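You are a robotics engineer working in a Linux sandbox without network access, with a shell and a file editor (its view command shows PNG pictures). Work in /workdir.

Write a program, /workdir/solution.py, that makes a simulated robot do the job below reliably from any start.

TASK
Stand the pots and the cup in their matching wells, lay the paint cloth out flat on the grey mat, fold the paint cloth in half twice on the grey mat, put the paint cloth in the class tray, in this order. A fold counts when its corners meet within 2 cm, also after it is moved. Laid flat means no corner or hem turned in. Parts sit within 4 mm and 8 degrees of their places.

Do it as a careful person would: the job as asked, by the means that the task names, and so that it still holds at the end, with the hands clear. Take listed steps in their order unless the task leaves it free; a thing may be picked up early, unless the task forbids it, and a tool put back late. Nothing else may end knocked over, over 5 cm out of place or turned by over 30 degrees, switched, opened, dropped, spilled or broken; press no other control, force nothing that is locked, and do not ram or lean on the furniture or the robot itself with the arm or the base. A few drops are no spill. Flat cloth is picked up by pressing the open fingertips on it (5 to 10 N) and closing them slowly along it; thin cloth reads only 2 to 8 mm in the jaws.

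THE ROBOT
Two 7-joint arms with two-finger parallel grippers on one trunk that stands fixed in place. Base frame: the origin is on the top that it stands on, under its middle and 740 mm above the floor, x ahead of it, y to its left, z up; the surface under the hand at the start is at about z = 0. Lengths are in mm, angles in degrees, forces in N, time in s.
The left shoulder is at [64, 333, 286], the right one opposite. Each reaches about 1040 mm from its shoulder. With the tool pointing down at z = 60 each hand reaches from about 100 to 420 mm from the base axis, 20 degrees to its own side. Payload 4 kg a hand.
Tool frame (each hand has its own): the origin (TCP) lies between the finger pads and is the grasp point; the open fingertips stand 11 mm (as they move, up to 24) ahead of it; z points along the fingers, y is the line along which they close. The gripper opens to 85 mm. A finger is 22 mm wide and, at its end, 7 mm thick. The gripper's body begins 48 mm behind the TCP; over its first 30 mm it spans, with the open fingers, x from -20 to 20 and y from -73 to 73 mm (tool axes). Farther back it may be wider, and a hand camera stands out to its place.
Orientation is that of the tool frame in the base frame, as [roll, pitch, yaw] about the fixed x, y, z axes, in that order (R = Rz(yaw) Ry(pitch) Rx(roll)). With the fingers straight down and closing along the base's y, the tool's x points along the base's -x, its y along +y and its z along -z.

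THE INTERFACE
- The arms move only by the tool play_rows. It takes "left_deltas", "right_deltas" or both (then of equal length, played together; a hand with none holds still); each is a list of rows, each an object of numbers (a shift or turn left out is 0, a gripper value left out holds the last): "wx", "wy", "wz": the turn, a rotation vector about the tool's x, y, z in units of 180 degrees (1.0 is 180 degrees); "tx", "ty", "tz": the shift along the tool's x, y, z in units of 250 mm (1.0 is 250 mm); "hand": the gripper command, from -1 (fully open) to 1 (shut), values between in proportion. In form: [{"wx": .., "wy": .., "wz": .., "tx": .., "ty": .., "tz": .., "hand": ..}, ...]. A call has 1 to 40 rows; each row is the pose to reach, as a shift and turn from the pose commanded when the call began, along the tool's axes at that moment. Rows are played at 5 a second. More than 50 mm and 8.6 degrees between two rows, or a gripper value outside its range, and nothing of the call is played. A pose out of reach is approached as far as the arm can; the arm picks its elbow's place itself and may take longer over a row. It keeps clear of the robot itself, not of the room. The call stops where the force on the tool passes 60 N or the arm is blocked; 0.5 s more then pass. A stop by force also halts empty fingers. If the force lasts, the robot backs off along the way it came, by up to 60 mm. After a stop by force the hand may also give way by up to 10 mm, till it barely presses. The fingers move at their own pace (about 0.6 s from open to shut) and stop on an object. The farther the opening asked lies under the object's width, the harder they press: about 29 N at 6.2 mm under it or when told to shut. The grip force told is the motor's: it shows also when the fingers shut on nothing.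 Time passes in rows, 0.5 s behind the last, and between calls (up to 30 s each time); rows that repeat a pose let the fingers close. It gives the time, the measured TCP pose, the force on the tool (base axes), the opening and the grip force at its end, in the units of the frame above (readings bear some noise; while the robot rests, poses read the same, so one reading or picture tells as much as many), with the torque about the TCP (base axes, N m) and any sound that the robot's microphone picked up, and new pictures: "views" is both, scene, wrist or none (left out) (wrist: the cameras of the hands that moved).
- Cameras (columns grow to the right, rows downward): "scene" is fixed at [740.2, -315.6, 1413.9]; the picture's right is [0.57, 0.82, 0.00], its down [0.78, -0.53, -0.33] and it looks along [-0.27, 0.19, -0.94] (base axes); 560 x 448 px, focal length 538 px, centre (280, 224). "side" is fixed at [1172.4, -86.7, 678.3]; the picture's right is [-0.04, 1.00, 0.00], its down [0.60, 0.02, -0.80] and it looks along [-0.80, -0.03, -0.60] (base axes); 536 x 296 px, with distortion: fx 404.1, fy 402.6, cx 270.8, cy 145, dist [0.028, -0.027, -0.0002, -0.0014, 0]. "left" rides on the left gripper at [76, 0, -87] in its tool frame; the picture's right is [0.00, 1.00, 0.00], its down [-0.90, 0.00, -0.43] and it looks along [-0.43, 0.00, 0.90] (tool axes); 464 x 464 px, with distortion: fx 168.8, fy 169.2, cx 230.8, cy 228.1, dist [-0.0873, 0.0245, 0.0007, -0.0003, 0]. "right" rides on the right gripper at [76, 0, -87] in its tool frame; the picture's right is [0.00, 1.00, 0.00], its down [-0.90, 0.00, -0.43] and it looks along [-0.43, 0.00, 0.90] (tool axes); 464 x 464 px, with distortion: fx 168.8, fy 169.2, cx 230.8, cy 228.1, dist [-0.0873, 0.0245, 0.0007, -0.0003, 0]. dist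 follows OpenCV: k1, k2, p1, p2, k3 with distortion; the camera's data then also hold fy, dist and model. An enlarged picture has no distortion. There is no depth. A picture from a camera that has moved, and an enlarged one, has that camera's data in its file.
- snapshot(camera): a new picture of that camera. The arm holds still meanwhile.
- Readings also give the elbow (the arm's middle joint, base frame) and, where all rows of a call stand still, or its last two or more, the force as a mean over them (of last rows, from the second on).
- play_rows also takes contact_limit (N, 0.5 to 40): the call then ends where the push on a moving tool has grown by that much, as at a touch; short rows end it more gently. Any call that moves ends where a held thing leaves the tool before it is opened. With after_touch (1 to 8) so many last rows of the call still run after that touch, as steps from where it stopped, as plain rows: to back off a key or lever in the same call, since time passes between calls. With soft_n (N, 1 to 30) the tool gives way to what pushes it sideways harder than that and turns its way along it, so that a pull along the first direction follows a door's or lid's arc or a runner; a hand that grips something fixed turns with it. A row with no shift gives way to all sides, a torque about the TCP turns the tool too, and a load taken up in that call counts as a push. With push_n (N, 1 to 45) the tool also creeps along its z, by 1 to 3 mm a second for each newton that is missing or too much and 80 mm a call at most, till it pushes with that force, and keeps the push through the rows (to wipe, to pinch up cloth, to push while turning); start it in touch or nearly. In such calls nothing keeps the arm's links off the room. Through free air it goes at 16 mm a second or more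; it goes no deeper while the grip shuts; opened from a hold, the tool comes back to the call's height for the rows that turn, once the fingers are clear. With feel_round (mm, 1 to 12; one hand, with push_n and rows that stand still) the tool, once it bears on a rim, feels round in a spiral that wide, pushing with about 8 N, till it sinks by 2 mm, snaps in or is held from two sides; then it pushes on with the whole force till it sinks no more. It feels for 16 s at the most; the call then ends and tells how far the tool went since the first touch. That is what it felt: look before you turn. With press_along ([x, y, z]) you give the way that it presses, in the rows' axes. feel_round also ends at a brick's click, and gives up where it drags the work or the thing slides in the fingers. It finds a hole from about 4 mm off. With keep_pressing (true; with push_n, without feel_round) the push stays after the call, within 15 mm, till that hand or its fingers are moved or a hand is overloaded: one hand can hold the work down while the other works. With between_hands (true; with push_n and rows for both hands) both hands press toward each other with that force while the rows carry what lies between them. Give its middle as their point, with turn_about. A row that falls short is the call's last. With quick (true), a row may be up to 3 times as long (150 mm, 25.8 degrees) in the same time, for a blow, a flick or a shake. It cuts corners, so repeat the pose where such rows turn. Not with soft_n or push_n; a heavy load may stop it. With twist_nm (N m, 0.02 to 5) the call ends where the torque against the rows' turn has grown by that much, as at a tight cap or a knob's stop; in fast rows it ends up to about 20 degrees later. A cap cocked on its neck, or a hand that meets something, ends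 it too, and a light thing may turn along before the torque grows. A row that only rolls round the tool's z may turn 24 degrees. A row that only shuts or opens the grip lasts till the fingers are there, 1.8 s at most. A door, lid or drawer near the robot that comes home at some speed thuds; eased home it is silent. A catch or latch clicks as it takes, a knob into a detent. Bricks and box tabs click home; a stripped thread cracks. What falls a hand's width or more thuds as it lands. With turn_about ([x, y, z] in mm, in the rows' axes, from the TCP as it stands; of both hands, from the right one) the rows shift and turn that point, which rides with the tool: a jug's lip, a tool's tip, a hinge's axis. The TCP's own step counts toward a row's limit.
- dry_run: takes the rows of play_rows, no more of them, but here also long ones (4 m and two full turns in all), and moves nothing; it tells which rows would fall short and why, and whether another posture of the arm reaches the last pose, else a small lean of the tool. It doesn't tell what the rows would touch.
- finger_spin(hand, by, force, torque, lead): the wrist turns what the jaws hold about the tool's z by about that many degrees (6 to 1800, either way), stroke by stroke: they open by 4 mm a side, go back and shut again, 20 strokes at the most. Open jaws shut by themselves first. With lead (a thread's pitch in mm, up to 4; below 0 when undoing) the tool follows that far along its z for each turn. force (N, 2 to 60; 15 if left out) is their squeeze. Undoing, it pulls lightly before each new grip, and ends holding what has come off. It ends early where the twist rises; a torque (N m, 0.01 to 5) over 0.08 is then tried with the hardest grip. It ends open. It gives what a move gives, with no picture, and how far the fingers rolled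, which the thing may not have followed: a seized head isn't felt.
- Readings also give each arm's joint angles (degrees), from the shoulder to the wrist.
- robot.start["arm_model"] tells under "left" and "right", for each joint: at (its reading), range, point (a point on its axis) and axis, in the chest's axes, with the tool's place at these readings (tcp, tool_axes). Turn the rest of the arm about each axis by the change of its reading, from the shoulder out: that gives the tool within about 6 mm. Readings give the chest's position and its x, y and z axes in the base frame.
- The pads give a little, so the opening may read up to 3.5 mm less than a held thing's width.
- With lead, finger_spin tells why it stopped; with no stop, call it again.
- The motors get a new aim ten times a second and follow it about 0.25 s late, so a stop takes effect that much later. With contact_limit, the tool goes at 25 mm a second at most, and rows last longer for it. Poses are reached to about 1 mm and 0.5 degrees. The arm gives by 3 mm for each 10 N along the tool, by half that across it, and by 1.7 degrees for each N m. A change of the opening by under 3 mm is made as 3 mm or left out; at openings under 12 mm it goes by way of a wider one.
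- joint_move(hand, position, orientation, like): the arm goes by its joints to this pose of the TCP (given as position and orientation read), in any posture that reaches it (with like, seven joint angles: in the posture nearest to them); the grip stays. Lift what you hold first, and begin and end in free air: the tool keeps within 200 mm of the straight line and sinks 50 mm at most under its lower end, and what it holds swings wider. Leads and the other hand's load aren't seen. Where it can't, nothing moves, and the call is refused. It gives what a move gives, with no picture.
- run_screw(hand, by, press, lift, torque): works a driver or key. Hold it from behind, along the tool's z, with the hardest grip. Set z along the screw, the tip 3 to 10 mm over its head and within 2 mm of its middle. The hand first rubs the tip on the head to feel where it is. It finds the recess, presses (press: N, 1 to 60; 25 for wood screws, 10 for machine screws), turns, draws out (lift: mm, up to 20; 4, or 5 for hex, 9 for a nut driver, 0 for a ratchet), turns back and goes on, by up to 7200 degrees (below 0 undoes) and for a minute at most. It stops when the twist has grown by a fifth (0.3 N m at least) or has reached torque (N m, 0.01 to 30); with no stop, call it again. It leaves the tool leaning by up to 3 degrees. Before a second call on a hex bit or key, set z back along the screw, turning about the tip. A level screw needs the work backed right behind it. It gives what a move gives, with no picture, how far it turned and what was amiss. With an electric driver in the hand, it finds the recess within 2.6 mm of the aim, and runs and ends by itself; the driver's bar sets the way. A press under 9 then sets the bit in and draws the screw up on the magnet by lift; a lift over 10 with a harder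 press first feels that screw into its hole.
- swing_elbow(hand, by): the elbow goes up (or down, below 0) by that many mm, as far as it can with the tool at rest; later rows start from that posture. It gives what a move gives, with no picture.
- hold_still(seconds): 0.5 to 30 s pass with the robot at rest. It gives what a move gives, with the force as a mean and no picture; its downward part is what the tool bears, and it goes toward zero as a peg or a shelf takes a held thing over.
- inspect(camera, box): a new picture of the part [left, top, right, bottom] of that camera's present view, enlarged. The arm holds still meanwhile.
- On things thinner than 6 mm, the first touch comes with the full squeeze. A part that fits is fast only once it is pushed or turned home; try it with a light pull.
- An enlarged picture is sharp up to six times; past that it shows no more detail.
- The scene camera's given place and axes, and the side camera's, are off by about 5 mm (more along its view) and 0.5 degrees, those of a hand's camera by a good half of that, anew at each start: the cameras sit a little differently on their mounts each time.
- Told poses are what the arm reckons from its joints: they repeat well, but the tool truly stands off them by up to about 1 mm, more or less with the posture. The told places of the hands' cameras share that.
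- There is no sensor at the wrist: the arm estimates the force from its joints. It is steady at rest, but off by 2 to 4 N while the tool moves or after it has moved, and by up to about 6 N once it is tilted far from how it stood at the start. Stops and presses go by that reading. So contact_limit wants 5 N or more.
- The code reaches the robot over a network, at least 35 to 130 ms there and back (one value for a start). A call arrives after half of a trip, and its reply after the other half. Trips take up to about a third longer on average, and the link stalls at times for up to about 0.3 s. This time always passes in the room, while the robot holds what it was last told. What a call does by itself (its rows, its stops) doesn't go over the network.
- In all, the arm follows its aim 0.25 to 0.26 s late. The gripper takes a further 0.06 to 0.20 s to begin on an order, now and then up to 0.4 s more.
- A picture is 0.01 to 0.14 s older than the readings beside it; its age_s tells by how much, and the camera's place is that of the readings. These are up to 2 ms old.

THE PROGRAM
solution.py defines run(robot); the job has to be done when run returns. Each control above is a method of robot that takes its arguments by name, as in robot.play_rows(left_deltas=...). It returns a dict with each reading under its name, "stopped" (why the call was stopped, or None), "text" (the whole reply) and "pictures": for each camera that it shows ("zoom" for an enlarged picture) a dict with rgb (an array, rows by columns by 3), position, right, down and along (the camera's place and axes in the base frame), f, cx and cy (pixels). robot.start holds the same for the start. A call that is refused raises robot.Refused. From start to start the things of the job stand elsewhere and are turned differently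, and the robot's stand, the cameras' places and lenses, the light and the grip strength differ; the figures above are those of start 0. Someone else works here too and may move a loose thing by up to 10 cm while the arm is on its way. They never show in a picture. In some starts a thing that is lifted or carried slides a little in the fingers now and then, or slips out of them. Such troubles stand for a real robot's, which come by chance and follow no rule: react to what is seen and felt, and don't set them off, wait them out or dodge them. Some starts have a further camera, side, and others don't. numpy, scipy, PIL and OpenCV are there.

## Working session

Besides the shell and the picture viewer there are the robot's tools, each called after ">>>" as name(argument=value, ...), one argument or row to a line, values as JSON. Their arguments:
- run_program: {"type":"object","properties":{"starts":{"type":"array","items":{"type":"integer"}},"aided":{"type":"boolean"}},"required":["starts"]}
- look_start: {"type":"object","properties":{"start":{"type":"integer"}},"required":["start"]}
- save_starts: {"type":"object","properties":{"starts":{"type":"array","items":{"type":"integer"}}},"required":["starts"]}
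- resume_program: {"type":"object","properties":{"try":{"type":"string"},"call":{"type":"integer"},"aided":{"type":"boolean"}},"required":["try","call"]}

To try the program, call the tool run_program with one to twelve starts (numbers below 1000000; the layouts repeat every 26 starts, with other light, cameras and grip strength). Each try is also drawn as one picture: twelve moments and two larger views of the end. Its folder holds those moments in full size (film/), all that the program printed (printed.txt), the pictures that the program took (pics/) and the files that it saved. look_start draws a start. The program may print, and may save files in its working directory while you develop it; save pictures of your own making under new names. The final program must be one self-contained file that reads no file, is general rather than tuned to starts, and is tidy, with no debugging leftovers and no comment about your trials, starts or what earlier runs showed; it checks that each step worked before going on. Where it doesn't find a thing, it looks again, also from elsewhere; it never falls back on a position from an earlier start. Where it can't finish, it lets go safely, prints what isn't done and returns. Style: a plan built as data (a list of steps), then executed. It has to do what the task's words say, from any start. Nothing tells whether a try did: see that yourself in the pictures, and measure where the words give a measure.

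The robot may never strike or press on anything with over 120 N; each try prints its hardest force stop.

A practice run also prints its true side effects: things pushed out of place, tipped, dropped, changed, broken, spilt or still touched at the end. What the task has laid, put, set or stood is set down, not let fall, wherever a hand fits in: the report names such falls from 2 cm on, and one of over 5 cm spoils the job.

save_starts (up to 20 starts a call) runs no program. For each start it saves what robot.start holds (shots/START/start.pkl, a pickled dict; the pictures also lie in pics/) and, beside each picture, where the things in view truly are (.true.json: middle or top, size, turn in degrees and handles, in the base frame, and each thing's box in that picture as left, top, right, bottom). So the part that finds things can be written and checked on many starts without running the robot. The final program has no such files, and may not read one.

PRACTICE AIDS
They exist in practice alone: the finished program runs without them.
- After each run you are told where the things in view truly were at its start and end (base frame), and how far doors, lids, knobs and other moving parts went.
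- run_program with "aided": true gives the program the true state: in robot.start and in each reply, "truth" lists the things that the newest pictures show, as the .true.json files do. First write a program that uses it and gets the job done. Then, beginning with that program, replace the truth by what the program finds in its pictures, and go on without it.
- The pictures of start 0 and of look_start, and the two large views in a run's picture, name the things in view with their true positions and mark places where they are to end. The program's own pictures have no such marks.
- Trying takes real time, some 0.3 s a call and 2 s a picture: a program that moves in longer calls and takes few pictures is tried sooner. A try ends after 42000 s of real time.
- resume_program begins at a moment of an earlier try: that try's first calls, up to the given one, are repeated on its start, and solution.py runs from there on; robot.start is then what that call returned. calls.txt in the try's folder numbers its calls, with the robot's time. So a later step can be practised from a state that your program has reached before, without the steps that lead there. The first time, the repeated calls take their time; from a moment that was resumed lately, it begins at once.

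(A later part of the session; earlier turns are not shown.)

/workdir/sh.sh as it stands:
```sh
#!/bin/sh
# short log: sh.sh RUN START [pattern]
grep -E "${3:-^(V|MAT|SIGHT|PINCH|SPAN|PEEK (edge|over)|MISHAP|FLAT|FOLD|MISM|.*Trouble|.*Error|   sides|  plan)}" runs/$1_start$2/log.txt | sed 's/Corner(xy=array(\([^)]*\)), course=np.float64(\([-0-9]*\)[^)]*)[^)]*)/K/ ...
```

```bash
cd /workdir && cat src/g_work.py
```

```text
HEM_INSET, RIDGE_INSET, PLEAT = 15.0, 44.0, 22.0
OVERHANG, DRAW_BACK, MAT_MARGIN = 40.0, 162.0, 28.0
OUTWARD = {"left": np.array([0.0, 1.0]), "right": np.array([0.0, -1.0])}
AHEAD = np.array([1.0, 0.0])
KITE_HANG, DIAGONAL_SPAN, WIDEST_SPAN = 425.0, 390.0, 440.0
ONE_LAYER = 3.6

Span = collections.namedtuple("Span", "bias length limit")
SPANS = {"long": Span(0.0, LONG - 2 * HEM_INSET, LONG - 5), "short": Span(90.0, SHORT - 2 * HEM_INSET, SHORT - 5),
         "long or diagonal": Span(10.0, 380.0, WIDEST_SPAN), "short or more": Span(90.0, 250.0, WIDEST_SPAN)}
Fold = collections.namedtuple("Fold", "width length insets gap press")
FIRST_FOLD = Fold(LONG, SHORT, (14, 14), 50.0, 2.3)
SECOND_FOLD = Fold(SHORT, LONG / 2, (16, 14), 50.0, 3.5)


def corner_pinch(corner, span=SPANS["long"]):
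    """A pinch at a corner that makes a pleat along one of its hems and keeps off its very tip."""
    if not corner.side:
        return Pinch(corner.place(40, 0), corner.course + 90)
    if span.bias < 45:
        return Pinch(corner.place(HEM_INSET, RIDGE_INSET), corner.course + 90)
    return Pinch(corner.place(RIDGE_INSET, HEM_INSET), corner.course)


class ClothWork:
    """Lays the cloth flat, folds it twice and puts it in the tray.

    The table's far edge serves as a smoother: a corner that hangs over it and is drawn back can't turn in."""

    def __init__(self, rig, pots):
        self.rig, self.pots, self.hands = rig, pots, ClothHands(rig)
        self.mat = None
        self.place = None
        self.laid = None
        self.grips = {}
        self.repairs = 0
        self.quad = None
        self.ridge = None

    def find_mat(self):
        self.place = self.pots.cloth[:, :2].mean(axis=0)
        self.hands.posts = np.vstack([ROBOT_POSTS, self.pots.posts(None)[1:]])
        rough = find_mat(self.rig.view("scene"))
        centre = rough.centre if rough else np.array([400.0, 100.0])
        for hand, shift in (("right", (140, -40)), ("right", (200, -150)), ("left", (140, 40))):
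            self.hands.hover(hand, centre + shift, 400)
            self.mat = find_mat(self.rig.view(hand))
            log("MAT", self.mat)  #D
            if self.mat and self.mat.edge:
                return
        raise Trouble("the grey mat and the table's edge weren't found")

    @property
    def middle(self):
        """The y on the mat at which both hands work best."""
        return float(np.clip(0, self.mat.centre[1] - 45, self.mat.centre[1] + 45))

    def on_mat(self, quad):
        return bool((np.abs(quad - self.mat.centre) < MAT_SIZE / 2).all())

    def on_table(self, xy):
        """Whether both fingers of a pinch at this place find the table under them."""
        return xy[0] < self.mat.edge - 35 and xy[1] > self.pots.tray.centre[1] - 90

    def sight(self, hand, place, radius, height=1.0):
        sight = ClothSight(self.hands.look(hand, place, radius), place, radius + 40, height)
        report(self, sight, hand)  #D
        return sight

    def find_cloth(self, radius=290.0, height=1.0):
        """A sight of the whole cloth: where it was left, or else anywhere on the table."""
        for place in np.array([self.place, self.mat.centre, (280, -330), (480, -330), (300, 330), (230, 0)], float):
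            sight = self.sight("right" if place[1] < 300 else "left", place, radius, height)
            if sight.centre is not None and (sight.cut_off or norm(sight.centre - place) > 0.4 * radius):
                sight = self.sight("right" if sight.centre[1] < 300 else "left", sight.centre, radius, height)
            if sight.centre is not None:
                self.place = sight.centre
                return sight
        raise Trouble("the cloth wasn't found")

    def take(self, plan, corners):
        """Pinches as planned and notes how each corner sits in its hand, and how good a hold that is."""
        self.grips = {hand: grip._replace(score=grip.score - 0.3) for hand, grip in self.grips.items()}
        self.hands.pinch(plan)
        for hand, corner in corners.items():
            self.grips[hand] = corner._replace(course=corner.course - plan.poses[hand].yaw,
                                               score=corner.score - 0.35 * (self.rig.gap(hand) > ONE_LAYER))

    def in_hand(self, hand):
        """The corner that a hand holds, as it is turned now."""
        grip = self.grips[hand]
        return grip._replace(xy=self.hands.tip(hand)[:2], course=grip.course + self.rig.pose(hand).yaw)

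    def trail_moves(self, hand, corner, pinches, start, cost=0.0):
        """Moves that let the cloth hang by one corner beyond the table's edge and trail it onto the mat."""
        side = OUTWARD[hand][1]
        for veer, pull, lap in itertools.product((20, 10, 0), (0, 110, 220, 330), (-360, 0, 360)):
            way = along(180 - side * veer)
            brink = np.array([self.mat.edge + 80, self.middle - side * 50])
            end = brink + way * (365 + (brink[0] - self.mat.far + 10) / -way[0])
            turn = wrap(heading(-way) - corner.side * 30 - corner.course) + lap
            middle = np.array([self.mat.centre[0], brink[1]])
            high = KITE_HANG + 65
            trail = [at(middle, high), at(brink, high), at(brink, 150), at((brink + end) / 2, 150), at(end, 150)]
            over = start[:2] + pull * unit(middle - start[:2])
            path = [(at(start, start[2] + 40), 0), (at(start[:2] + (over - start[:2]) / 3, max(start[2] + 40, 220)), 0),
                    (at(over, high), turn / 3)] + [(point, turn) for point in trail]
            if abs(turn) < 270:
                yield Move(cost + 0.4 * (20 - veer) + 0.03 * pull + 0.08 * abs(turn), pinches, {hand: path}, (corner, way))

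    def trail(self, plan):
        self.hands.carry(plan, 0, 1, speed=100)
        self.hands.carry(plan, 1, 5, rest=2)
        self.hands.carry(plan, 5, speed=160)
        (hand,) = plan.ways
        self.place = self.hands.tip(hand)[:2] - 240 * plan.move.note[1]
        self.laid = "trailed"

    def take_corner(self, sight):
        """Trails the cloth by an open corner, or else by what sticks out most, so that a far corner comes to lie open."""
        moves = []
        for corner, span, hand in itertools.product(sight.corners[:3] + sight.tips()[:5], ("long", "short"), HANDS):
            pinch = corner_pinch(corner, SPANS[span])
            if (corner.side or span == "long") and self.on_table(pinch.xy):
                cost = 200 * (1 - corner.sure) + 40 * (span == "short")
                moves += self.trail_moves(hand, corner, {hand: pinch}, at(pinch.xy, 0), cost)
        plan = self.hands.plan(moves)
        self.take(plan, {hand: plan.move.note[0] for hand in plan.poses})
        self.trail(plan)

    def drape(self, span, keeper=None):
        """Each hand's path that sweeps cloth, held taut over this span, over the mat and out to the table's edge.

        Cloth that lies doubled would slide off the table. So a keeper stays back, and high enough to spare its corner."""
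        hang = 345.0 if span < 300 else 226.0 if span < DIAGONAL_SPAN else 190.0
        sweep = [(1.25 * hang + 60, hang + 22), (1.05 * hang, hang - 3), (0.7 * hang, 0.88 * hang),
                 (0.35 * hang, 0.62 * hang), (0.13 * hang, 0.3 * hang), (0, 12)]
        turn = 20 * OUTWARD[keeper][1] if keeper else 0.0
        offset = along(90 + turn) * span / 2
        end = np.array([self.mat.edge + OVERHANG - abs(offset[0]), self.middle])
        middles = [(end - min(back, end[0] - abs(offset[0]) - 260) * along(turn / 2), z) for back, z in sweep]
        return {hand: [(at(xy + OUTWARD[hand][1] * offset, max(z, 70 * (hand == keeper))), turn) for xy, z in middles]
                for hand in HANDS}

    def spread_moves(self, corners, kind, cost):
        """Moves that pinch these corners and hold the cloth up between both hands."""
        span = SPANS[kind]
        pinches = {hand: corner_pinch(corner, span) for hand, corner in corners.items()}
        if not all(self.on_table(pinch.xy) for pinch in pinches.values()):
            return
        grips = {hand: corners.get(hand) or self.in_hand(hand) for hand in HANDS}
        starts = {hand: at(pinches[hand].xy, 0) if hand in pinches else self.hands.tip(hand) for hand in HANDS}
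        near = min(norm(starts["left"] - starts["right"]) - 10, span.length - 25)
        drape = self.drape(span.length)
        for laps in itertools.product((0, -360, 360), repeat=2):
            turns = {hand: wrap(heading(-OUTWARD[hand]) - grips[hand].side * span.bias - grips[hand].course) + lap
                     for hand, lap in zip(HANDS, laps)}
            paths = {}
            for hand, start in starts.items():
                high = at((400, self.middle) + OUTWARD[hand] * near / 2, 400 if span.bias > 45 else 340)
                paths[hand] = [(at(start, max(start[2], 35)), 0), (at((start + high) / 2, high[2] - 80), turns[hand] / 2)]
                paths[hand] += [(point, turns[hand]) for point, _ in [(high, 0)] + drape[hand]]
            if max(map(abs, turns.values())) < 200:
                yield Move(cost + 0.2 * sum(map(abs, turns.values())), pinches, paths, (corners, kind))

    def spread(self, moves):
        """Holds the cloth taut between both hands and lays it down with the held side over the table's edge."""
        plan = self.hands.plan(moves)
        corners, kind = plan.move.note
        self.take(plan, corners)
        self.hands.carry(plan, 0, 1, speed=100)
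        self.hands.carry(plan, 1, 3, speed=170, rest=1)
        span = self.hands.stretch(SPANS[kind].limit) - 8
        log("SPAN", kind, round(span + 8)); peek(self, "hang")  #D
        keeper = max(HANDS, key=lambda hand: self.grips[hand].score)
        doubled = span >= DIAGONAL_SPAN or not all(grip.side for grip in self.grips.values())
        paths = self.drape(span, keeper if doubled else None)
        starts = {hand: self.rig.pose(hand) for hand in HANDS}
        unturned = {hand: [(point, 0) for point, _ in path] for hand, path in paths.items()}
        ways = follow(starts, paths) or follow(starts, unturned)
        if not ways:
            raise NoWay("the hands found no way to lay the cloth down")
        self.hands.go({hand: way[:1] for hand, way in ways.items()}, speed=140, rest=2)
        self.hands.go({hand: way[1:] for hand, way in ways.items()}, speed=130)
        peek(self, "edge")  #D
        self.place = np.array([self.mat.edge - 120 - 50 * (span < 300) - 50 * doubled, self.middle])
        self.hands.release([other(keeper)], AHEAD, 60)
        self.laid = "doubled" if doubled else "open"

    def take_hem(self, sight):
        """Spreads the cloth by a hem that lies open from end to end; tells whether there was one.

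        A corner that is turned in is taken along to the table's edge, with either face down in turn."""
        moves = []
        for first, second, length in sight.hems():
            for left, right in ((first, second), (second, first)):
                flips = wrap(heading(sight.centre - left.xy) - heading(right.xy - left.xy)) > 0
                cost = 200 * (2 - left.score - right.score) + 20 * (length == SHORT) + 10 * flips
                if sight.frame:
                    cost += 300 * (min(left.tip, right.tip) > 0.85) + 150 * (flips != self.repairs % 2)
                moves += self.spread_moves({"left": left, "right": right}, "long" if length == LONG else "short", cost)
        self.repairs += bool(sight.frame)
        try:
            self.spread(moves)
        except NoWay:
            if self.hands.held:
                raise
            return False
        return True

    def take_next(self):
        """While one hand keeps its hold, the other takes the best corner that lies far from it."""
        (keeper,) = self.hands.held
        hand, held = other(keeper), self.hands.tip(keeper)[:2]
        sight = self.sight(hand, self.place, 190 if self.laid == "trailed" else 250)
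        if self.laid == "open" and sight.share > 0.55:
            return self.draw_back(sight, DRAW_BACK)
        if self.laid == "doubled" and sight.share > 0.75:
            return self.draw_back(sight, 0.6 * DRAW_BACK)
        moves = []
        for corner in sight.corners + sight.tips():
            bearing, distance = heading(held - corner.xy), norm(held - corner.xy)
            short = corner.side * wrap(bearing - corner.course) > 55 and distance < SHORT
            if norm(corner_pinch(corner).xy - held) > 170:
                cost = 200 * (1 - corner.sure) + 40 * short + 0.6 * (WIDEST_SPAN - distance)
                moves += self.spread_moves({hand: corner}, "short or more" if short else "long or diagonal", cost)
        return self.spread(moves)

    def draw_back(self, sight, by):
        """Pins the cloth's near side, lets its held side hang over the table's edge, and draws it onto the mat."""
        (keeper,) = self.hands.held
        places, shift = sight.places(28), -by * AHEAD
        pins = {hand: places[np.argmax(places @ (0.6 * OUTWARD[hand] - AHEAD))] + (6, 0) - 14 * OUTWARD[hand]
                for hand in HANDS}
        ways = {other(keeper): self.hands.pin(other(keeper), pins[other(keeper)], shift)}
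        self.hands.release([keeper], AHEAD, 60)
        ways[keeper] = self.hands.pin(keeper, pins[keeper], shift)
        peek(self, "over")  #D
        self.hands.draw(ways)
        self.place = np.array([sight.centre[0] - by + 45, sight.centre[1]])

    def free_idle_hands(self):
        """Lifts the hands that hold nothing off the table."""
        self.hands.held = {hand for hand in self.hands.held if self.rig.gap(hand) > 0.35}
        self.hands.pinning.clear()
        low = [hand for hand in HANDS if hand not in self.hands.held and self.hands.tip(hand)[2] < 60]
        if low:
            self.hands.release(low)

    def trail_again(self):
        """Lets the cloth hang from the better hold alone and trails it onto the mat."""
        keeper = max(self.hands.held, key=lambda hand: self.grips[hand].score)
        self.hands.release([other(keeper)])
        self.hands.go(self.hands.approach({}))
        self.trail(self.hands.plan(self.trail_moves(keeper, self.in_hand(keeper), {}, self.hands.tip(keeper))))

    def let_go(self):
        """Sets down on the mat whatever the hands still hold."""
        self.free_idle_hands()
        tips = {hand: self.hands.tip(hand) for hand in self.hands.held}
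        if tips:
            aside = self.hands.approach({})
            if aside:
                self.rig.move(aside)
            middle = np.mean(list(tips.values()), axis=0)
            self.place = np.array([self.mat.centre[0] + 20, self.middle])
            high = KITE_HANG if len(tips) == 1 else 260
            stages = [at(middle, max(middle[2], high)), at(self.place + (90, 0), high), at(self.place - (110, 0), 15)]
            ways = follow({hand: self.rig.pose(hand) for hand in tips},
                          {hand: [(stage + at(tip - middle, 0), 0) for stage in stages] for hand, tip in tips.items()})
            self.rig.move(ways or {hand: self.rig.pose(hand).but(z=60) for hand in tips}, speed=150)
            self.hands.release(list(tips))

    def lay_flat(self):
        """Works the cloth from hold to hold till it is seen to lie flat on the mat."""
        mishaps = 0
        for _ in range(V["rounds"]):
            try:
                if not self.hands.held:
                    sight = self.find_cloth()
                    self.quad = np.array([corner.xy for corner in sight.frame])
                    if sight.lies_flat() and self.on_mat(self.quad):
                        return
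                    if not self.take_hem(sight):
                        self.take_corner(sight)
                elif mishaps % 2:
                    mishaps += 1
                    self.trail_again()
                else:
                    self.take_next()
                    mishaps = 0
            except Mishap as mishap:
                log("MISHAP", mishap)  #D
                self.free_idle_hands()
                mishaps += 1
                if mishaps > 1 or not self.hands.held:
                    self.let_go()
                    mishaps = 0
        raise Trouble("the cloth wouldn't lie flat")

    def fold(self, fold):
        """Pinches the middle of the cloth's first and third side, lifts it so that it hangs doubled beyond the
        table's edge, and draws it onto the mat."""
        ends = (self.quad[[0, 2]] + self.quad[[1, 3]]) / 2
        across = heading(self.quad[1] + self.quad[2] - self.quad[0] - self.quad[3])
        line = unit(ends[1] - ends[0])
        pinches = [Pinch(ends[0] + fold.insets[0] * line, across, fold.gap, fold.press),
                   Pinch(ends[1] - fold.insets[1] * line, across, fold.gap, fold.press)]
        middle, hang = ends.mean(axis=0), fold.width / 2 - PLEAT
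        brink, ridge = self.mat.edge + 40, self.mat.far - MAT_MARGIN - hang
        points = [np.array([x, self.middle, z]) for x, z in ((middle[0], hang + 35), (brink, hang + 35), (brink, 35),
                                                             (ridge + 45, 25), (ridge, 4))]
        moves = []
        for order in (HANDS, HANDS[::-1]):
            turn = wrap(heading(OUTWARD[order[1]]) - heading(line))
            paths = {}
            for hand, pinch in zip(order, pinches):
                offset = pinch.xy - middle
                turned = [at(norm(offset) * along(heading(offset) + share * turn), 0) for share in (0.25, 0.5, 0.75, 1)]
                paths[hand] = [(at(pinch.xy, 30), 0), (at(pinch.xy, hang + 35), 0)]
                paths[hand] += [(at(middle, hang + 35) + by, turn * (k + 1) / 4) for k, by in enumerate(turned[:3])]
                paths[hand] += [(point + turned[3], turn) for point in points]
            if abs(turn) < 120:
                moves.append(Move(0.2 * abs(turn), dict(zip(order, pinches)), paths))
        plan = self.hands.plan(moves)
        self.hands.pinch(plan)
        self.hands.carry(plan, 0, 1, speed=80)
        self.hands.carry(plan, 1, 7, speed=130, rest=1)
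        peek(self, "foldhang")  #D
        self.hands.carry(plan, 7, speed=100)
        peek(self, "foldlaid")  #D
        self.place = np.array([self.mat.far - MAT_MARGIN - fold.width / 4, self.middle])
        self.ridge = {hand: way[-1] for hand, way in plan.ways.items()}

    def folded(self, fold, height):
        """Looks at the folded cloth and notes its outline, beginning with the side that faces the robot.
        Tells whether that is so small that the layers' corners must meet."""
        sight = self.find_cloth(0.55 * fold.length + 50, height)
        quad = sight.outline()
        self.quad = min((np.roll(quad, k, axis=0) for k in range(4)), key=lambda quad: quad[:2, 0].sum())
        excess = sides_of(self.quad) - [fold.length, fold.width / 2] * 2
        log("FOLDED excess", excess.round(1), round(sight.share, 3))  #D
        return True

    def fold_once(self):
        self.fold(FIRST_FOLD)
        self.hands.release(HANDS, -AHEAD)
        if not self.folded(FIRST_FOLD, 2):
            raise Mishap("the first fold's corners don't meet")

    def fold_twice(self):
        self.fold(SECOND_FOLD)
        self.hands.release(HANDS, wide=44)
        if not self.folded(SECOND_FOLD, 4):
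            raise Mishap("the second fold's corners don't meet")

    def put_in_tray(self):
        """Takes the last fold's ridge with both hands and draws the cloth over the tray's far wall into the tray."""
        self.pots.check_tray()
        tray, hang = self.pots.tray, SHORT / 2 - PLEAT
        tips = {hand: tip_of(pose)[:2] for hand, pose in self.ridge.items()}
        half = norm(tips["left"] - tips["right"]) / 2
        turn = wrap(tray.yaw + 90 - heading(tips["left"] - tips["right"]))
        paths = {}
        for hand, xy in tips.items():
            v = OUTWARD[hand][1] * half
            stages = [(137, hang + 55), (137, hang + 7), (102, hang + 5), (122 - hang, 30), (97 - hang, 11)]
            paths[hand] = [(at(xy, 30), 0), (at(xy + 0.6 * hang * AHEAD, 0.8 * hang), 0), (at(xy + hang * AHEAD, hang + 55), 0)]
            paths[hand] += [(at(tray.place((u, v)), z), turn) for u, z in stages]
        pinches = {hand: Pinch(xy + (2, 0), 0.0, 48.0) for hand, xy in tips.items()}
        plan = self.hands.plan([Move(0, pinches, paths)])
        self.hands.pinch(plan)
        self.hands.carry(plan, 0, 1, speed=80)
        self.hands.carry(plan, 1, 4, speed=130, rest=2)
        peek(self, "trayhang")  #D
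        self.hands.carry(plan, 4, speed=80)
        peek(self, "traylaid")  #D
        self.hands.release(HANDS, -0.5 * along(tray.yaw), 30)
        self.place = tray.place(Tray.BAY)
        sight = self.sight("right", self.place, 150, Tray.FLOOR + 4)
        if sight.centre is not None: log("TRAY outline", tray.local(sight.outline()).round().tolist())  #D
```

```bash
cd /workdir && cat src/g_hands.py && cat src/x_dev.py && cat src/e15.py
```

```text
TIP = tip_ahead(0)
Pinch = collections.namedtuple("Pinch", "xy across gap press", defaults=(50.0, 2.3))
Move = collections.namedtuple("Move", "cost pinches paths note", defaults=(None,))
Plan = collections.namedtuple("Plan", "cost poses ways move")


class Mishap(Exception):
    """Something that went wrong with the cloth and is put right by starting afresh."""


class NoWay(Mishap):
    """A move that the arms can't make."""


def tip_pose(point, yaw, lean):
    pose = Pose((0, 0, 0), yaw, lean)
    return pose.but(p=point - TIP * pose.axes[:, 2])


def tip_of(pose):
    return pose.p + TIP * pose.axes[:, 2]


def pressed(pose, gap, depth):
    """The pose with the fingertips, at this opening, that much lower than the shut ones were."""
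    return pose.shifted((TIP - tip_ahead(gap)) * pose.axes[:, 2] - depth * UP)


def easy(hand, pose):
    """Whether the arm reaches the pose with room to move on in any direction."""
    joints, spare = posture(hand, pose)
    return spare > 9 and joints[3] > 34


def eased(hand, point, yaw, apart=(0.0, 0.0)):
    """The pose with the fingertips at a point that leans as little as the arm's joints allow, or None.

    An upright upper arm lets the elbow wander, so that is worth some more lean."""
    outward, found = unit(point[:2] - SHOULDER[hand][:2]), None
    for lean in sorted(range(-72, 49, 6), key=abs):
        pose = tip_pose(point, yaw, apart + lean * outward)
        if found and abs(lean) > norm(found.lean - apart) + 20:
            break
        if easy(hand, pose):
            if posture(hand, pose)[0][1] > 5:
                return pose
            found = found or pose
    return found


def raised(hand, pose, height=110.0):
    """The pose with the fingertips lifted to at least this height."""
    tip = tip_of(pose)
    return pose if tip[2] > height else eased(hand, at(tip, height), pose.yaw, pose.lean) or pose.but(z=height + TIP)


def pinch_pose(hand, pinch, yaw, apart, posts):
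    """The pose in which both fingertips bear on the cloth alike, or None."""
    least = apart @ along(yaw)
    for tilt in sorted(range(-48, 49, 6), key=lambda tilt: abs(tilt - least)):
        point = at(pinch.xy, 11 * abs(math.sin(math.radians(tilt))))
        pose = wound(hand, tip_pose(point, yaw, tilt * along(yaw)))
        if easy(hand, pose) and clearance(pose, pinch.gap, posts) > 8:
            return pose
    return None


def leans_apart(points):
    """How each of two hands that work close together leans away from the other."""
    if len(points) < 2:
        return {hand: np.zeros(2) for hand in points}
    between = (points["left"][:2] - points["right"][:2])
    lean = unit(between) * np.clip((230 - norm(between)) / 6, 0, 20)
    return {"left": lean, "right": -lean}


def follow(starts, paths):
    """Each hand's poses along its path of (fingertip point, turn since the start), or None."""
    ways = {hand: [] for hand in paths}
    for stage in zip(*paths.values()):
        aparts = leans_apart({hand: point for hand, (point, _) in zip(paths, stage)})
        for hand, (point, turn) in zip(paths, stage):
            ways[hand].append(eased(hand, point, starts[hand].yaw + turn, aparts[hand]))
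            if ways[hand][-1] is None:
                return None
    return ways


def camera_over(hand, place, height, aside=(0.0, 0.0)):
    """Poses in which the hand's camera looks down on a place, from that far to the side of it."""
    outward = unit(place - SHOULDER[hand][:2])
    slant = unit(aside) * math.degrees(math.atan2(norm(aside), height))
    options = []
    for lean, turn, beyond in itertools.product(range(-40, 31, 10), (180, 130, 230, 90, 270), range(-210, 141, 70)):
        pose = Pose((0, 0, 0), heading(outward) + turn, slant + lean * outward)
        pose = pose.but(p=at(place + aside + beyond * outward, height) - pose.axes @ CAMERA_ON_TOOL)
        if easy(hand, pose):
            upright = max(10 - posture(hand, pose)[0][1], 0)
            options.append((3 * abs(lean) + 0.2 * abs(turn - 180) + abs(beyond) + 20 * upright, pose))
    return [pose for _, pose in sorted(options, key=lambda option: option[0])]


class ClothHands:
    """Pinches cloth with one hand or both, carries it and lets it go."""

    def __init__(self, rig):
        self.rig = rig
        self.held = set()
        self.pinning = set()
        self.posts = ROBOT_POSTS

    def tip(self, hand):
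        return tip_of(self.rig.pose(hand))

    def approach(self, goals):
        """Ways through the air to these poses; a hand that is neither sent nor busy goes out of the way."""
        ways = {}
        for hand in set(HANDS) - self.held - self.pinning:
            here, goal = self.rig.pose(hand), goals.get(hand, PARK[hand])
            if hand in goals or norm(here.p - goal.p) > 30:
                lifted = raised(hand, here)
                ways[hand] = [lifted] + swing(hand, lifted, raised(hand, goal)) + [goal]
        count = max(map(len, ways.values()), default=0)
        return {hand: way[:-1] + way[-1:] * (count + 1 - len(way)) for hand, way in ways.items()}

    def go(self, ways, **options):
        """Moves along the ways; a stop, or cloth that has left the fingers, is a mishap."""
        stopped = ways and self.rig.move(ways, **options)
        lost = {hand for hand in self.held if self.rig.gap(hand) < 0.35}
        self.held -= lost
        if lost or stopped:
            raise Mishap(f"the cloth left the {lost.pop()} hand" if lost else stopped)

    def hover(self, hand, place, height):
        """Brings the hand's camera over a place, clear of the other hand."""
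        self.reset_elbows()
        keeper, aside = self.rig.pose(other(hand)), np.zeros(2)
        if other(hand) in self.held:
            aside = unit(place - keeper.p[:2]) * max(230 - norm(place - keeper.p[:2]), 0)
        for pose in camera_over(hand, place, height, aside):
            if other(hand) not in self.held or room_between(pose, keeper) > 50:
                return self.go(self.approach({hand: pose}), gap=FULL_GAP, rest=1, views="wrist")
        raise NoWay("no hand can look at the cloth")

    def look(self, hand, place, radius):
        self.hover(hand, place, 60 + 1.55 * radius)
        view = self.rig.zoom(hand, place, radius)
        self.reset_elbows()
        return view

    def reset_elbows(self):
        """A free arm whose elbow has wandered far to the side goes out of the way and takes it up again."""
        for hand in set(HANDS) - self.held:
            if abs(self.rig.now[hand + "_joint angles"][2]) > 50:
                self.go(self.approach({hand: PARK[hand]}))
                self.rig.reset_elbow(hand, PARK[hand])

    def plan(self, moves):
        """The easiest of these moves that the robot can play."""
        plans = []
        for move in sorted(moves, key=lambda move: move.cost):
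            if len(plans) >= 6 and move.cost > sorted(plan.cost for plan in plans)[2]:
                break
            places = {hand: move.pinches[hand].xy if hand in move.pinches else self.tip(hand) for hand in move.paths}
            for sides in itertools.product((-90, 90), repeat=len(move.pinches)):
                poses = {hand: pinch_pose(hand, pinch, pinch.across + side, leans_apart(places)[hand], self.posts)
                         for (hand, pinch), side in zip(move.pinches.items(), sides)}
                starts = {hand: poses.get(hand, self.rig.pose(hand)) for hand in move.paths}
                ways = None if None in poses.values() else follow(starts, move.paths)
                if ways:
                    strain = self.strain({hand: [starts[hand]] + ways[hand] for hand in ways})
                    plans.append(Plan(move.cost + strain, poses, ways, move))
        for plan in sorted(plans, key=lambda plan: plan.cost)[:8]:
            log("  plan", len(plans), round(plan.cost), round(plan.move.cost), plan.move.note, {h: (round(p.yaw), p.lean.round().tolist()) for h, p in plan.poses.items()})  #D
            if plan.cost < 1000 and self.playable(plan):
                return plan
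        raise NoWay("the hands found no way to take the cloth")

    def playable(self, plan):
        before = self.approach({hand: pose.shifted(45 * UP) for hand, pose in plan.poses.items()})
        counts = [max(map(len, part.values()), default=0) for part in (before, plan.ways)]
        whole = {}
        for hand in {*before, *plan.ways}:
            way = before.get(hand, [self.rig.pose(hand)] * counts[0]) or [self.rig.pose(hand)]
            way = way + [plan.poses.get(hand, way[-1])]
            whole[hand] = way + plan.ways.get(hand, way[-1:] * counts[1])
        count = min(map(len, whole.values()))
        return self.rig.reachable({hand: way[-count:] for hand, way in whole.items()})

    def strain(self, ways):
        """What speaks against these ways: leans, far turns of the wrists, and hands or arms in each other's way."""
        cost = 0.0
        for hand, way in ways.items():
            cost += norm(way[0].lean) + np.mean([norm(pose.lean) for pose in way]) + norm(way[-1].lean)
            cost += 0.05 * abs(way[0].yaw - self.rig.pose(hand).yaw)
            cost += 0.3 * max(max(-pose.p[1] * np.sign(SHOULDER[hand][1]) + 0.3 * pose.p[2] for pose in way) - 300, 0)
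            cost += 0.3 * max(max(abs(pose.yaw - azimuth(hand, pose) - 180) for pose in way) - 120, 0)
        if len(ways) == 2:
            pairs = list(zip(ways["left"], ways["right"]))
            cost += 0.5 * max(max(right.p[1] - left.p[1] + 40 for left, right in pairs), 0)
            room = min(room_between(*pair) for pair in pairs)
            cost += max(50 - room, 0) + 1000 * (room < 8)
        return cost

    def pinch(self, plan):
        """Presses the open fingertips on the cloth and closes them along it."""
        rig, pinches = self.rig, plan.move.pinches
        wide = max(pinch.gap for pinch in pinches.values())
        self.go(self.approach({hand: pose.shifted(45 * UP) for hand, pose in plan.poses.items()}), gap=wide)
        self.go({hand: pressed(pose, wide, -10) for hand, pose in plan.poses.items()}, speed=120, gap=wide)
        tracks = {}
        for hand, pose in plan.poses.items():
            press = pinches[hand].press
            steps = [(wide, -5), (wide, -1), (wide, press)] + [(gap, press) for gap in np.linspace(wide, 13, 7)]
            tracks[hand] = [(pressed(pose, gap, depth), gap) for gap, depth in steps + [(0, press), (0, press - 1)]]
        self.held |= set(tracks)
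        stopped = rig.play(tracks, pressing=True)
        log("PINCH", wide, {h: (rig.gap(h), round(rig.now[h + "_ft_force"][2])) for h in tracks})  #D
        if stopped:
            raise Mishap(stopped)
        self.go({})

    def carry(self, plan, first, last=None, **options):
        self.go({hand: way[first:last] for hand, way in plan.ways.items()}, **options)

    def stretch(self, limit):
        """Moves the hands apart till the cloth between them is taut; returns their distance."""
        between = self.tip("left") - self.tip("right")
        step = unit(between) * max(limit - norm(between), 2) / 2
        self.rig.move({hand: self.rig.pose(hand).shifted(sign * step) for hand, sign in zip(HANDS, (1, -1))},
                      speed=25, contact_limit=6)
        self.go({})
        return norm(self.tip("left") - self.tip("right"))

    def release(self, hands, forward=(0.0, 0.0), wide=45):
        """Opens the fingers and tips the pleat over to the front."""
        self.held -= set(hands)
        steps = [(0, 0, 20), (0, 1, wide), (0, 2, wide), (8, 8, wide), (14, 25, wide), (14, 60, wide)]
        self.rig.play({hand: [(self.rig.pose(hand).shifted(at(np.multiply(forward, away), up)), gap)
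                              for away, up, gap in steps] for hand in hands})

    def pin(self, hand, place, shift):
        """Presses the shut fingertips on the cloth; returns the way along which they can draw it by this shift."""
        path = [(at(place + share * shift, 0), 0) for share in (0, 0.5, 1)]
        starts = [wound(hand, Pose(at(place, TIP), self.rig.pose(hand).yaw + turn)) for turn in (0, 40, -40, 90, -90)]
        for ways in filter(None, (follow({hand: start}, {hand: path}) for start in starts)):
            way = [pose.shifted((np.abs(pose.axes[2, :2]) @ (11, 7) - 1.8) * UP) for pose in ways[hand]]
            self.go(self.approach({hand: way[0].shifted(12 * UP)}), gap=0)
            self.go({hand: way[0]}, speed=25, pressing=True)
            self.pinning.add(hand)
            return way[1:]
        raise NoWay("the hands found no way to draw the cloth")

    def draw(self, ways):
        """Draws the pinned cloth along the table and lifts the fingertips off it."""
        self.go(ways, speed=70, rest=1, pressing=True)
        self.pinning.clear()
        self.go({hand: [way[-1].shifted(up * UP) for up in (10, 50)] for hand, way in ways.items()})


def room_between(left, right):
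    """The least room between the two hands."""
    balls = hand_balls(50)
    centres = [pose.p + balls[:, :3] @ pose.axes.T for pose in (left, right)]
    return float((np.linalg.norm(centres[0][:, None] - centres[1], axis=2) - balls[:, 3:] - balls[:, 3]).min())
import time
T0 = time.time()
def log(*a):
    with open('log.txt', 'a') as f: print(*a, file=f)
def thing(r, name):
    return [t for t in (r.get('truth') or []) if t['name'].startswith(name)]
def true_xy(g, v):
    t = thing(g.now, v.paint + ' ')
    return t[0]['centre'] if t else ''
def trace(g, hands, tag=''):
    L = g.now; g.n = getattr(g, 'n', 0) + 1
    log(f"     .{tag} t={L['t']} R{time.time()-T0:.0f}", *[f"{h[0]}:{L[h+'_position']} F{[round(v) for v in L[h+'_ft_force']]} g{L[h+'_finger_gap']} q{[round(v) for v in L[h+'_joint angles']]}".replace(', ',',') for h in hands], ' '.join(L.get('pictures') or {}))
    for l in L['text'].split('\n'):
        if not l.startswith(('t:', 'left_', 'right_', 'chest', 'left joints', 'right joints')): log('       !', l[:220])
def truth(g, r=None, quiet=False):
    t = thing(r or g.now, 'paint cloth')
    if not t:
        t = thing(g.call('snapshot', camera='scene'), 'paint cloth')
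    if t:
        t = t[0]; g.open = t.get('lies_open')
        if not quiet: log('  TRUE cloth', {k: v for k, v in t.items() if k not in ('name', 'box', 'corners')})
        return np.array(t['own_corners']), np.array(t['centre'])
V = dict(rounds=12, edge_kite=True)
def short_truth(g, r=None):
    t = thing(r or g.now, 'paint cloth')
    if t: g.C = np.array(t[0]['own_corners']); g.open = t[0].get('lies_open')
    return (str(np.array(t[0]['own_corners']).round().astype(int).tolist()).replace(' ', ''), t[0].get('lies_open')) if t else None
def overtime():
    if time.time() - T0 > V.get('cap', 3000): raise Trouble('time')
def peek(W, tag):
    if V.get('peek', True):
        r = W.rig.call('snapshot', camera='scene'); log('PEEK', tag, r.get('t'), short_truth(W.rig, r))
    overtime()
def report(W, sight, hand):
    g = W.rig; g.k = getattr(g, 'k', 0) + 1; T = short_truth(g); C = g.C[:, :2] if T else np.zeros((4, 2))
    log('SIGHT', g.k, hand, g.now['t'], T, [(int(np.argmin(np.linalg.norm(C - k.xy, axis=1))), round(float(np.min(np.linalg.norm(C - k.xy, axis=1)))), k.side, round(k.score, 2), round(k.tip, 1)) for k in sight.corners])
    G = sight.grid; im = np.ascontiguousarray(sight.picture.astype(np.uint8)); px = lambda p: tuple(int(round(x)) for x in G.cell(p)[::-1])
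    for k in sight.corners:
        cv2.line(im, px(k.place(-5, -5)), px(k.place(55, -5)), (0, 255, 0), 1); cv2.line(im, px(k.place(-5, -5)), px(k.place(-5, 80)), (0, 255, 0), 1)
    for k, p in enumerate(C): cv2.circle(im, px(p), 4, [(0, 255, 0), (0, 255, 255), (0, 0, 255), (255, 0, 255)][k], 1)
    cv2.imwrite('sight%02d.png' % g.k, im[::-1, ::-1, ::-1])
    overtime()
import os, re
def run(robot):
    g = Rig(robot); log(os.getcwd())
    S = int(re.search(r'start(\d+)', os.getcwd())[1])
    V.update(rounds=10, cap=3000)
    log('V', V, thing(robot.start, 'grey mat')[0]['top'])
    try:
        P = PotWork(g); P.find_wells(); W = ClothWork(g, P)
        W.find_mat()
        W.lay_flat(); C = g.C[:, :2]
        log('FLAT', g.now['t'], g.open, np.round([norm(C[i] - C[(i + 1) % 4]) for i in range(4)]))
        W.fold_once(); C = g.C[:, :2]
        log('MISMATCH1', round(norm(C[0] - C[1])), round(norm(C[2] - C[3])))
        W.fold_twice(); C = g.C[:, :2]
        log('MISMATCH2', round(max(norm(p - q) for p in C for q in C)))
        W.put_in_tray(); C = g.C[:, :2]
        log('MISMATCH3', round(max(norm(p - q) for p in C for q in C)), g.now['t'])
    except Exception as e:
        import traceback; log(traceback.format_exc())
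```

```bash
cd /workdir && for s in 5 2 25 22; do W=200 ./sh.sh 027 $s '^(SIGHT|PINCH|SPAN|MISHAP|FLAT|.*Error)'; done
```

```text
SIGHT 1 right 28.9 ('[[257,-385,1],[166,-437,1],[328,-409,1],[273,-213,2]]',0.29) [(1,30,-1,0.77,1.0),(3,7,-1,0.74,1.0)]
PINCH 50.0 {'left': (2.4,6)}
SIGHT 2 right 59.7 ('[[405,96,1],[664,171,1],[559,74,2],[273,168,135]]',0.36) [(2,37,-1,0.87,1.0)]
PINCH 50.0 {'right': (2.4,4)}
SPAN long or diagonal 378
SIGHT 3 left 96.3 ('[[697,-84,-394],[735,-73,-177],[746,-77,-29],[711,-27,-338]]',0.09) []
MISHAP the hands found no way to take the cloth
MISHAP the hands found no way to take the cloth
SIGHT 4 right 116.6 ('[[488,109,1],[421,145,22],[336,104,28],[410,152,1]]',0.25) []
PINCH 50.0 {'left': (4.8,12)}
SIGHT 5 right 152.1 ('[[526,82,1],[300,165,143],[343,169,27],[592,79,1]]',0.41) [(3,141,1,1.0,1.0),(3,3,-1,1.0,1.0)]
PINCH 50.0 {'right': (2.4,4)}
SPAN long or diagonal 408
SIGHT 6 left 186.2 ('[[500,76,1],[689,198,-154],[628,277,2],[595,-76,53]]',0.4) [(0,5,-1,1.0,1.0),(2,79,-1,0.88,1.0),(2,8,1,0.86,0.3),(3,21,1,0.62,1.0)]
PINCH 50.0 {'left': (2.4,3)}
SPAN long or diagonal 373
SIGHT 7 right 220.6 ('[[577,-68,1],[556,307,1],[732,321,0],[721,-18,-141]]',0.67) [(0,3,-1,1.0,1.0),(3,33,1,0.93,0.9),(1,31,1,0.97,0.0)]
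SIGHT 8 right 239.5 ('[[413,-67,1],[402,309,1],[647,350,1],[688,-37,1]]',1.0) [(3,4,1,1.0,1.0),(0,3,-1,0.99,1.0),(2,3,-1,0.97,1.0),(1,35,1,0.97,0.0)]
PINCH 50.0 {'left': (2.4,11),'right': (2.4,5)}
SPAN long 373
SIGHT 9 left 271.8 ('[[727,-68,-3],[734,260,-145],[594,328,2],[533,-62,1]]',0.64) [(3,1,-1,1.0,1.0),(2,5,1,1.0,1.0),(1,52,-1,0.94,0.9)]
SIGHT 1 right 44.9 ('[[240,-328,1],[128,-376,2],[305,-412,1],[307,-189,1]]',0.29) []
PINCH 50.0 {'left': (3.6,5)}
SIGHT 2 right 81.1 ('[[499,123,9],[527,98,1],[409,208,7],[306,238,15]]',0.23) [(1,6,-1,0.99,1.0),(2,85,1,0.94,0.0)]
PINCH 50.0 {'right': (2.4,5)}
MISHAP the cloth left the left hand
MISHAP the hands found no way to take the cloth
SIGHT 3 right 114.3 ('[[431,129,1],[285,176,1],[398,124,4],[494,277,1]]',0.31) []
PINCH 50.0 {'left': (5.2,10)}
SIGHT 4 right 149.9 ('[[499,149,1],[258,200,154],[300,221,3],[603,232,5]]',0.27) [(3,3,1,0.99,1.0)]
MISHAP the hands found no way to take the cloth
SIGHT 5 right 178.1 ('[[496,129,2],[259,199,151],[296,236,2],[600,258,2]]',0.29) [(0,35,-1,0.8,1.0)]
PINCH 50.0 {'right': (6.4,6)}
SPAN long or diagonal 328
SIGHT 6 left 213.6 ('[[602,24,30],[719,112,-247],[729,53,-227],[557,29,8]]',0.13) []
MISHAP the hands found no way to take the cloth
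MISHAP the hands found no way to take the cloth
SIGHT 7 right 233.6 ('[[306,194,1],[512,163,1],[553,228,3],[379,215,2]]',0.25) []
PINCH 50.0 {'left': (6.0,7)}
SIGHT 1 right 29.3 ('[[195,-380,1],[97,-451,3],[266,-420,1],[229,-237,1]]',0.26) [(1,17,-1,0.59,1.0)]
PINCH 50.0 {'left': (2.3,4)}
SIGHT 2 right 68.4 ('[[367,111,1],[617,70,1],[514,37,1],[228,102,120]]',0.46) [(1,2,-1,1.0,1.0),(1,126,1,0.96,1.0)]
PINCH 50.0 {'right': (3.5,5)}
SPAN long or diagonal 438
SIGHT 3 left 110.5 ('[[480,203,1],[533,-136,36],[449,-17,1],[650,180,-101]]',0.5) [(0,2,1,0.99,1.0),(3,23,-1,0.97,1.0),(2,3,-1,0.97,1.0)]
PINCH 50.0 {'left': (2.7,2)}
SPAN long or diagonal 393
SIGHT 4 right 145.2 ('[[701,296,-107],[655,228,-364],[640,249,-361],[718,287,-107]]',0.1) []
MISHAP the hands found no way to take the cloth
SIGHT 5 right 171.3 ('[[218,100,30],[569,53,3],[568,55,1],[220,114,29]]',0.3) [(1,3,-1,1.0,1.0),(2,92,1,0.97,1.0)]
PINCH 50.0 {'right': (7.0,8)}
SPAN long or diagonal 395
SIGHT 6 right 204.5 ('[[701,290,-107],[668,217,-363],[665,259,-365],[726,281,-104]]',0.1) []
MISHAP the hands found no way to take the cloth
SIGHT 7 right 230.3 ('[[218,92,30],[572,48,5],[572,49,1],[217,106,29]]',0.28) [(1,2,-1,1.0,1.0),(2,97,1,0.99,1.0)]
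PINCH 50.0 {'right': (4.3,8)}
SPAN long or diagonal 399
SIGHT 8 left 257.8 ('[[668,-28,-230],[544,-119,55],[545,-113,40],[660,-39,-243]]',0.12) []
MISHAP the hands found no way to take the cloth
SIGHT 1 right 40.3 ('[[230,-519,1],[141,-590,1],[275,-579,1],[237,-365,1]]',0.28) []
PINCH 50.0 {'right': (2.0,8)}
SIGHT 2 left 69.4 ('[[380,-58,3],[621,-138,11],[528,-14,1],[243,-127,118]]',0.36) [(2,33,1,1.0,1.0),(1,7,-1,0.78,1.0)]
PINCH 50.0 {'left': (4.9,8)}
SPAN long or diagonal 388
SIGHT 3 right 102.0 ('[[534,-171,1],[485,222,1],[538,178,2],[648,-148,-60]]',0.49) [(0,2,-1,0.99,1.0),(3,19,1,0.92,0.6),(1,2,1,0.77,1.0)]
PINCH 50.0 {'right': (3.5,4)}
SPAN long or diagonal 395
SIGHT 4 left 135.7 ('[[676,-213,-20],[708,-145,-334],[641,-152,-405],[736,-196,-195]]',0.09) []
MISHAP the hands found no way to take the cloth
SIGHT 5 left 161.3 ('[[238,-128,119],[544,-16,1],[623,-103,8],[319,-213,1]]',0.4) [(1,52,1,0.97,1.0)]
PINCH 50.0 {'left': (2.3,6)}
SPAN long or diagonal 380
SIGHT 6 right 189.5 ('[[704,189,-353],[668,202,-70],[688,222,-140],[734,131,-374]]',0.12) []
MISHAP the hands found no way to take the cloth
MISHAP the hands found no way to take the cloth
SIGHT 7 right 211.9 ('[[452,10,1],[287,5,1],[325,27,1],[493,-59,2]]',0.26) []
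PINCH 50.0 {'left': (0.0,5)}
MISHAP the cloth left the left hand
SIGHT 8 right 235.0 ('[[452,10,1],[287,5,1],[325,27,1],[493,-59,2]]',0.26) []
PINCH 50.0 {'left': (0.0,6)}
MISHAP the cloth left the left hand
```

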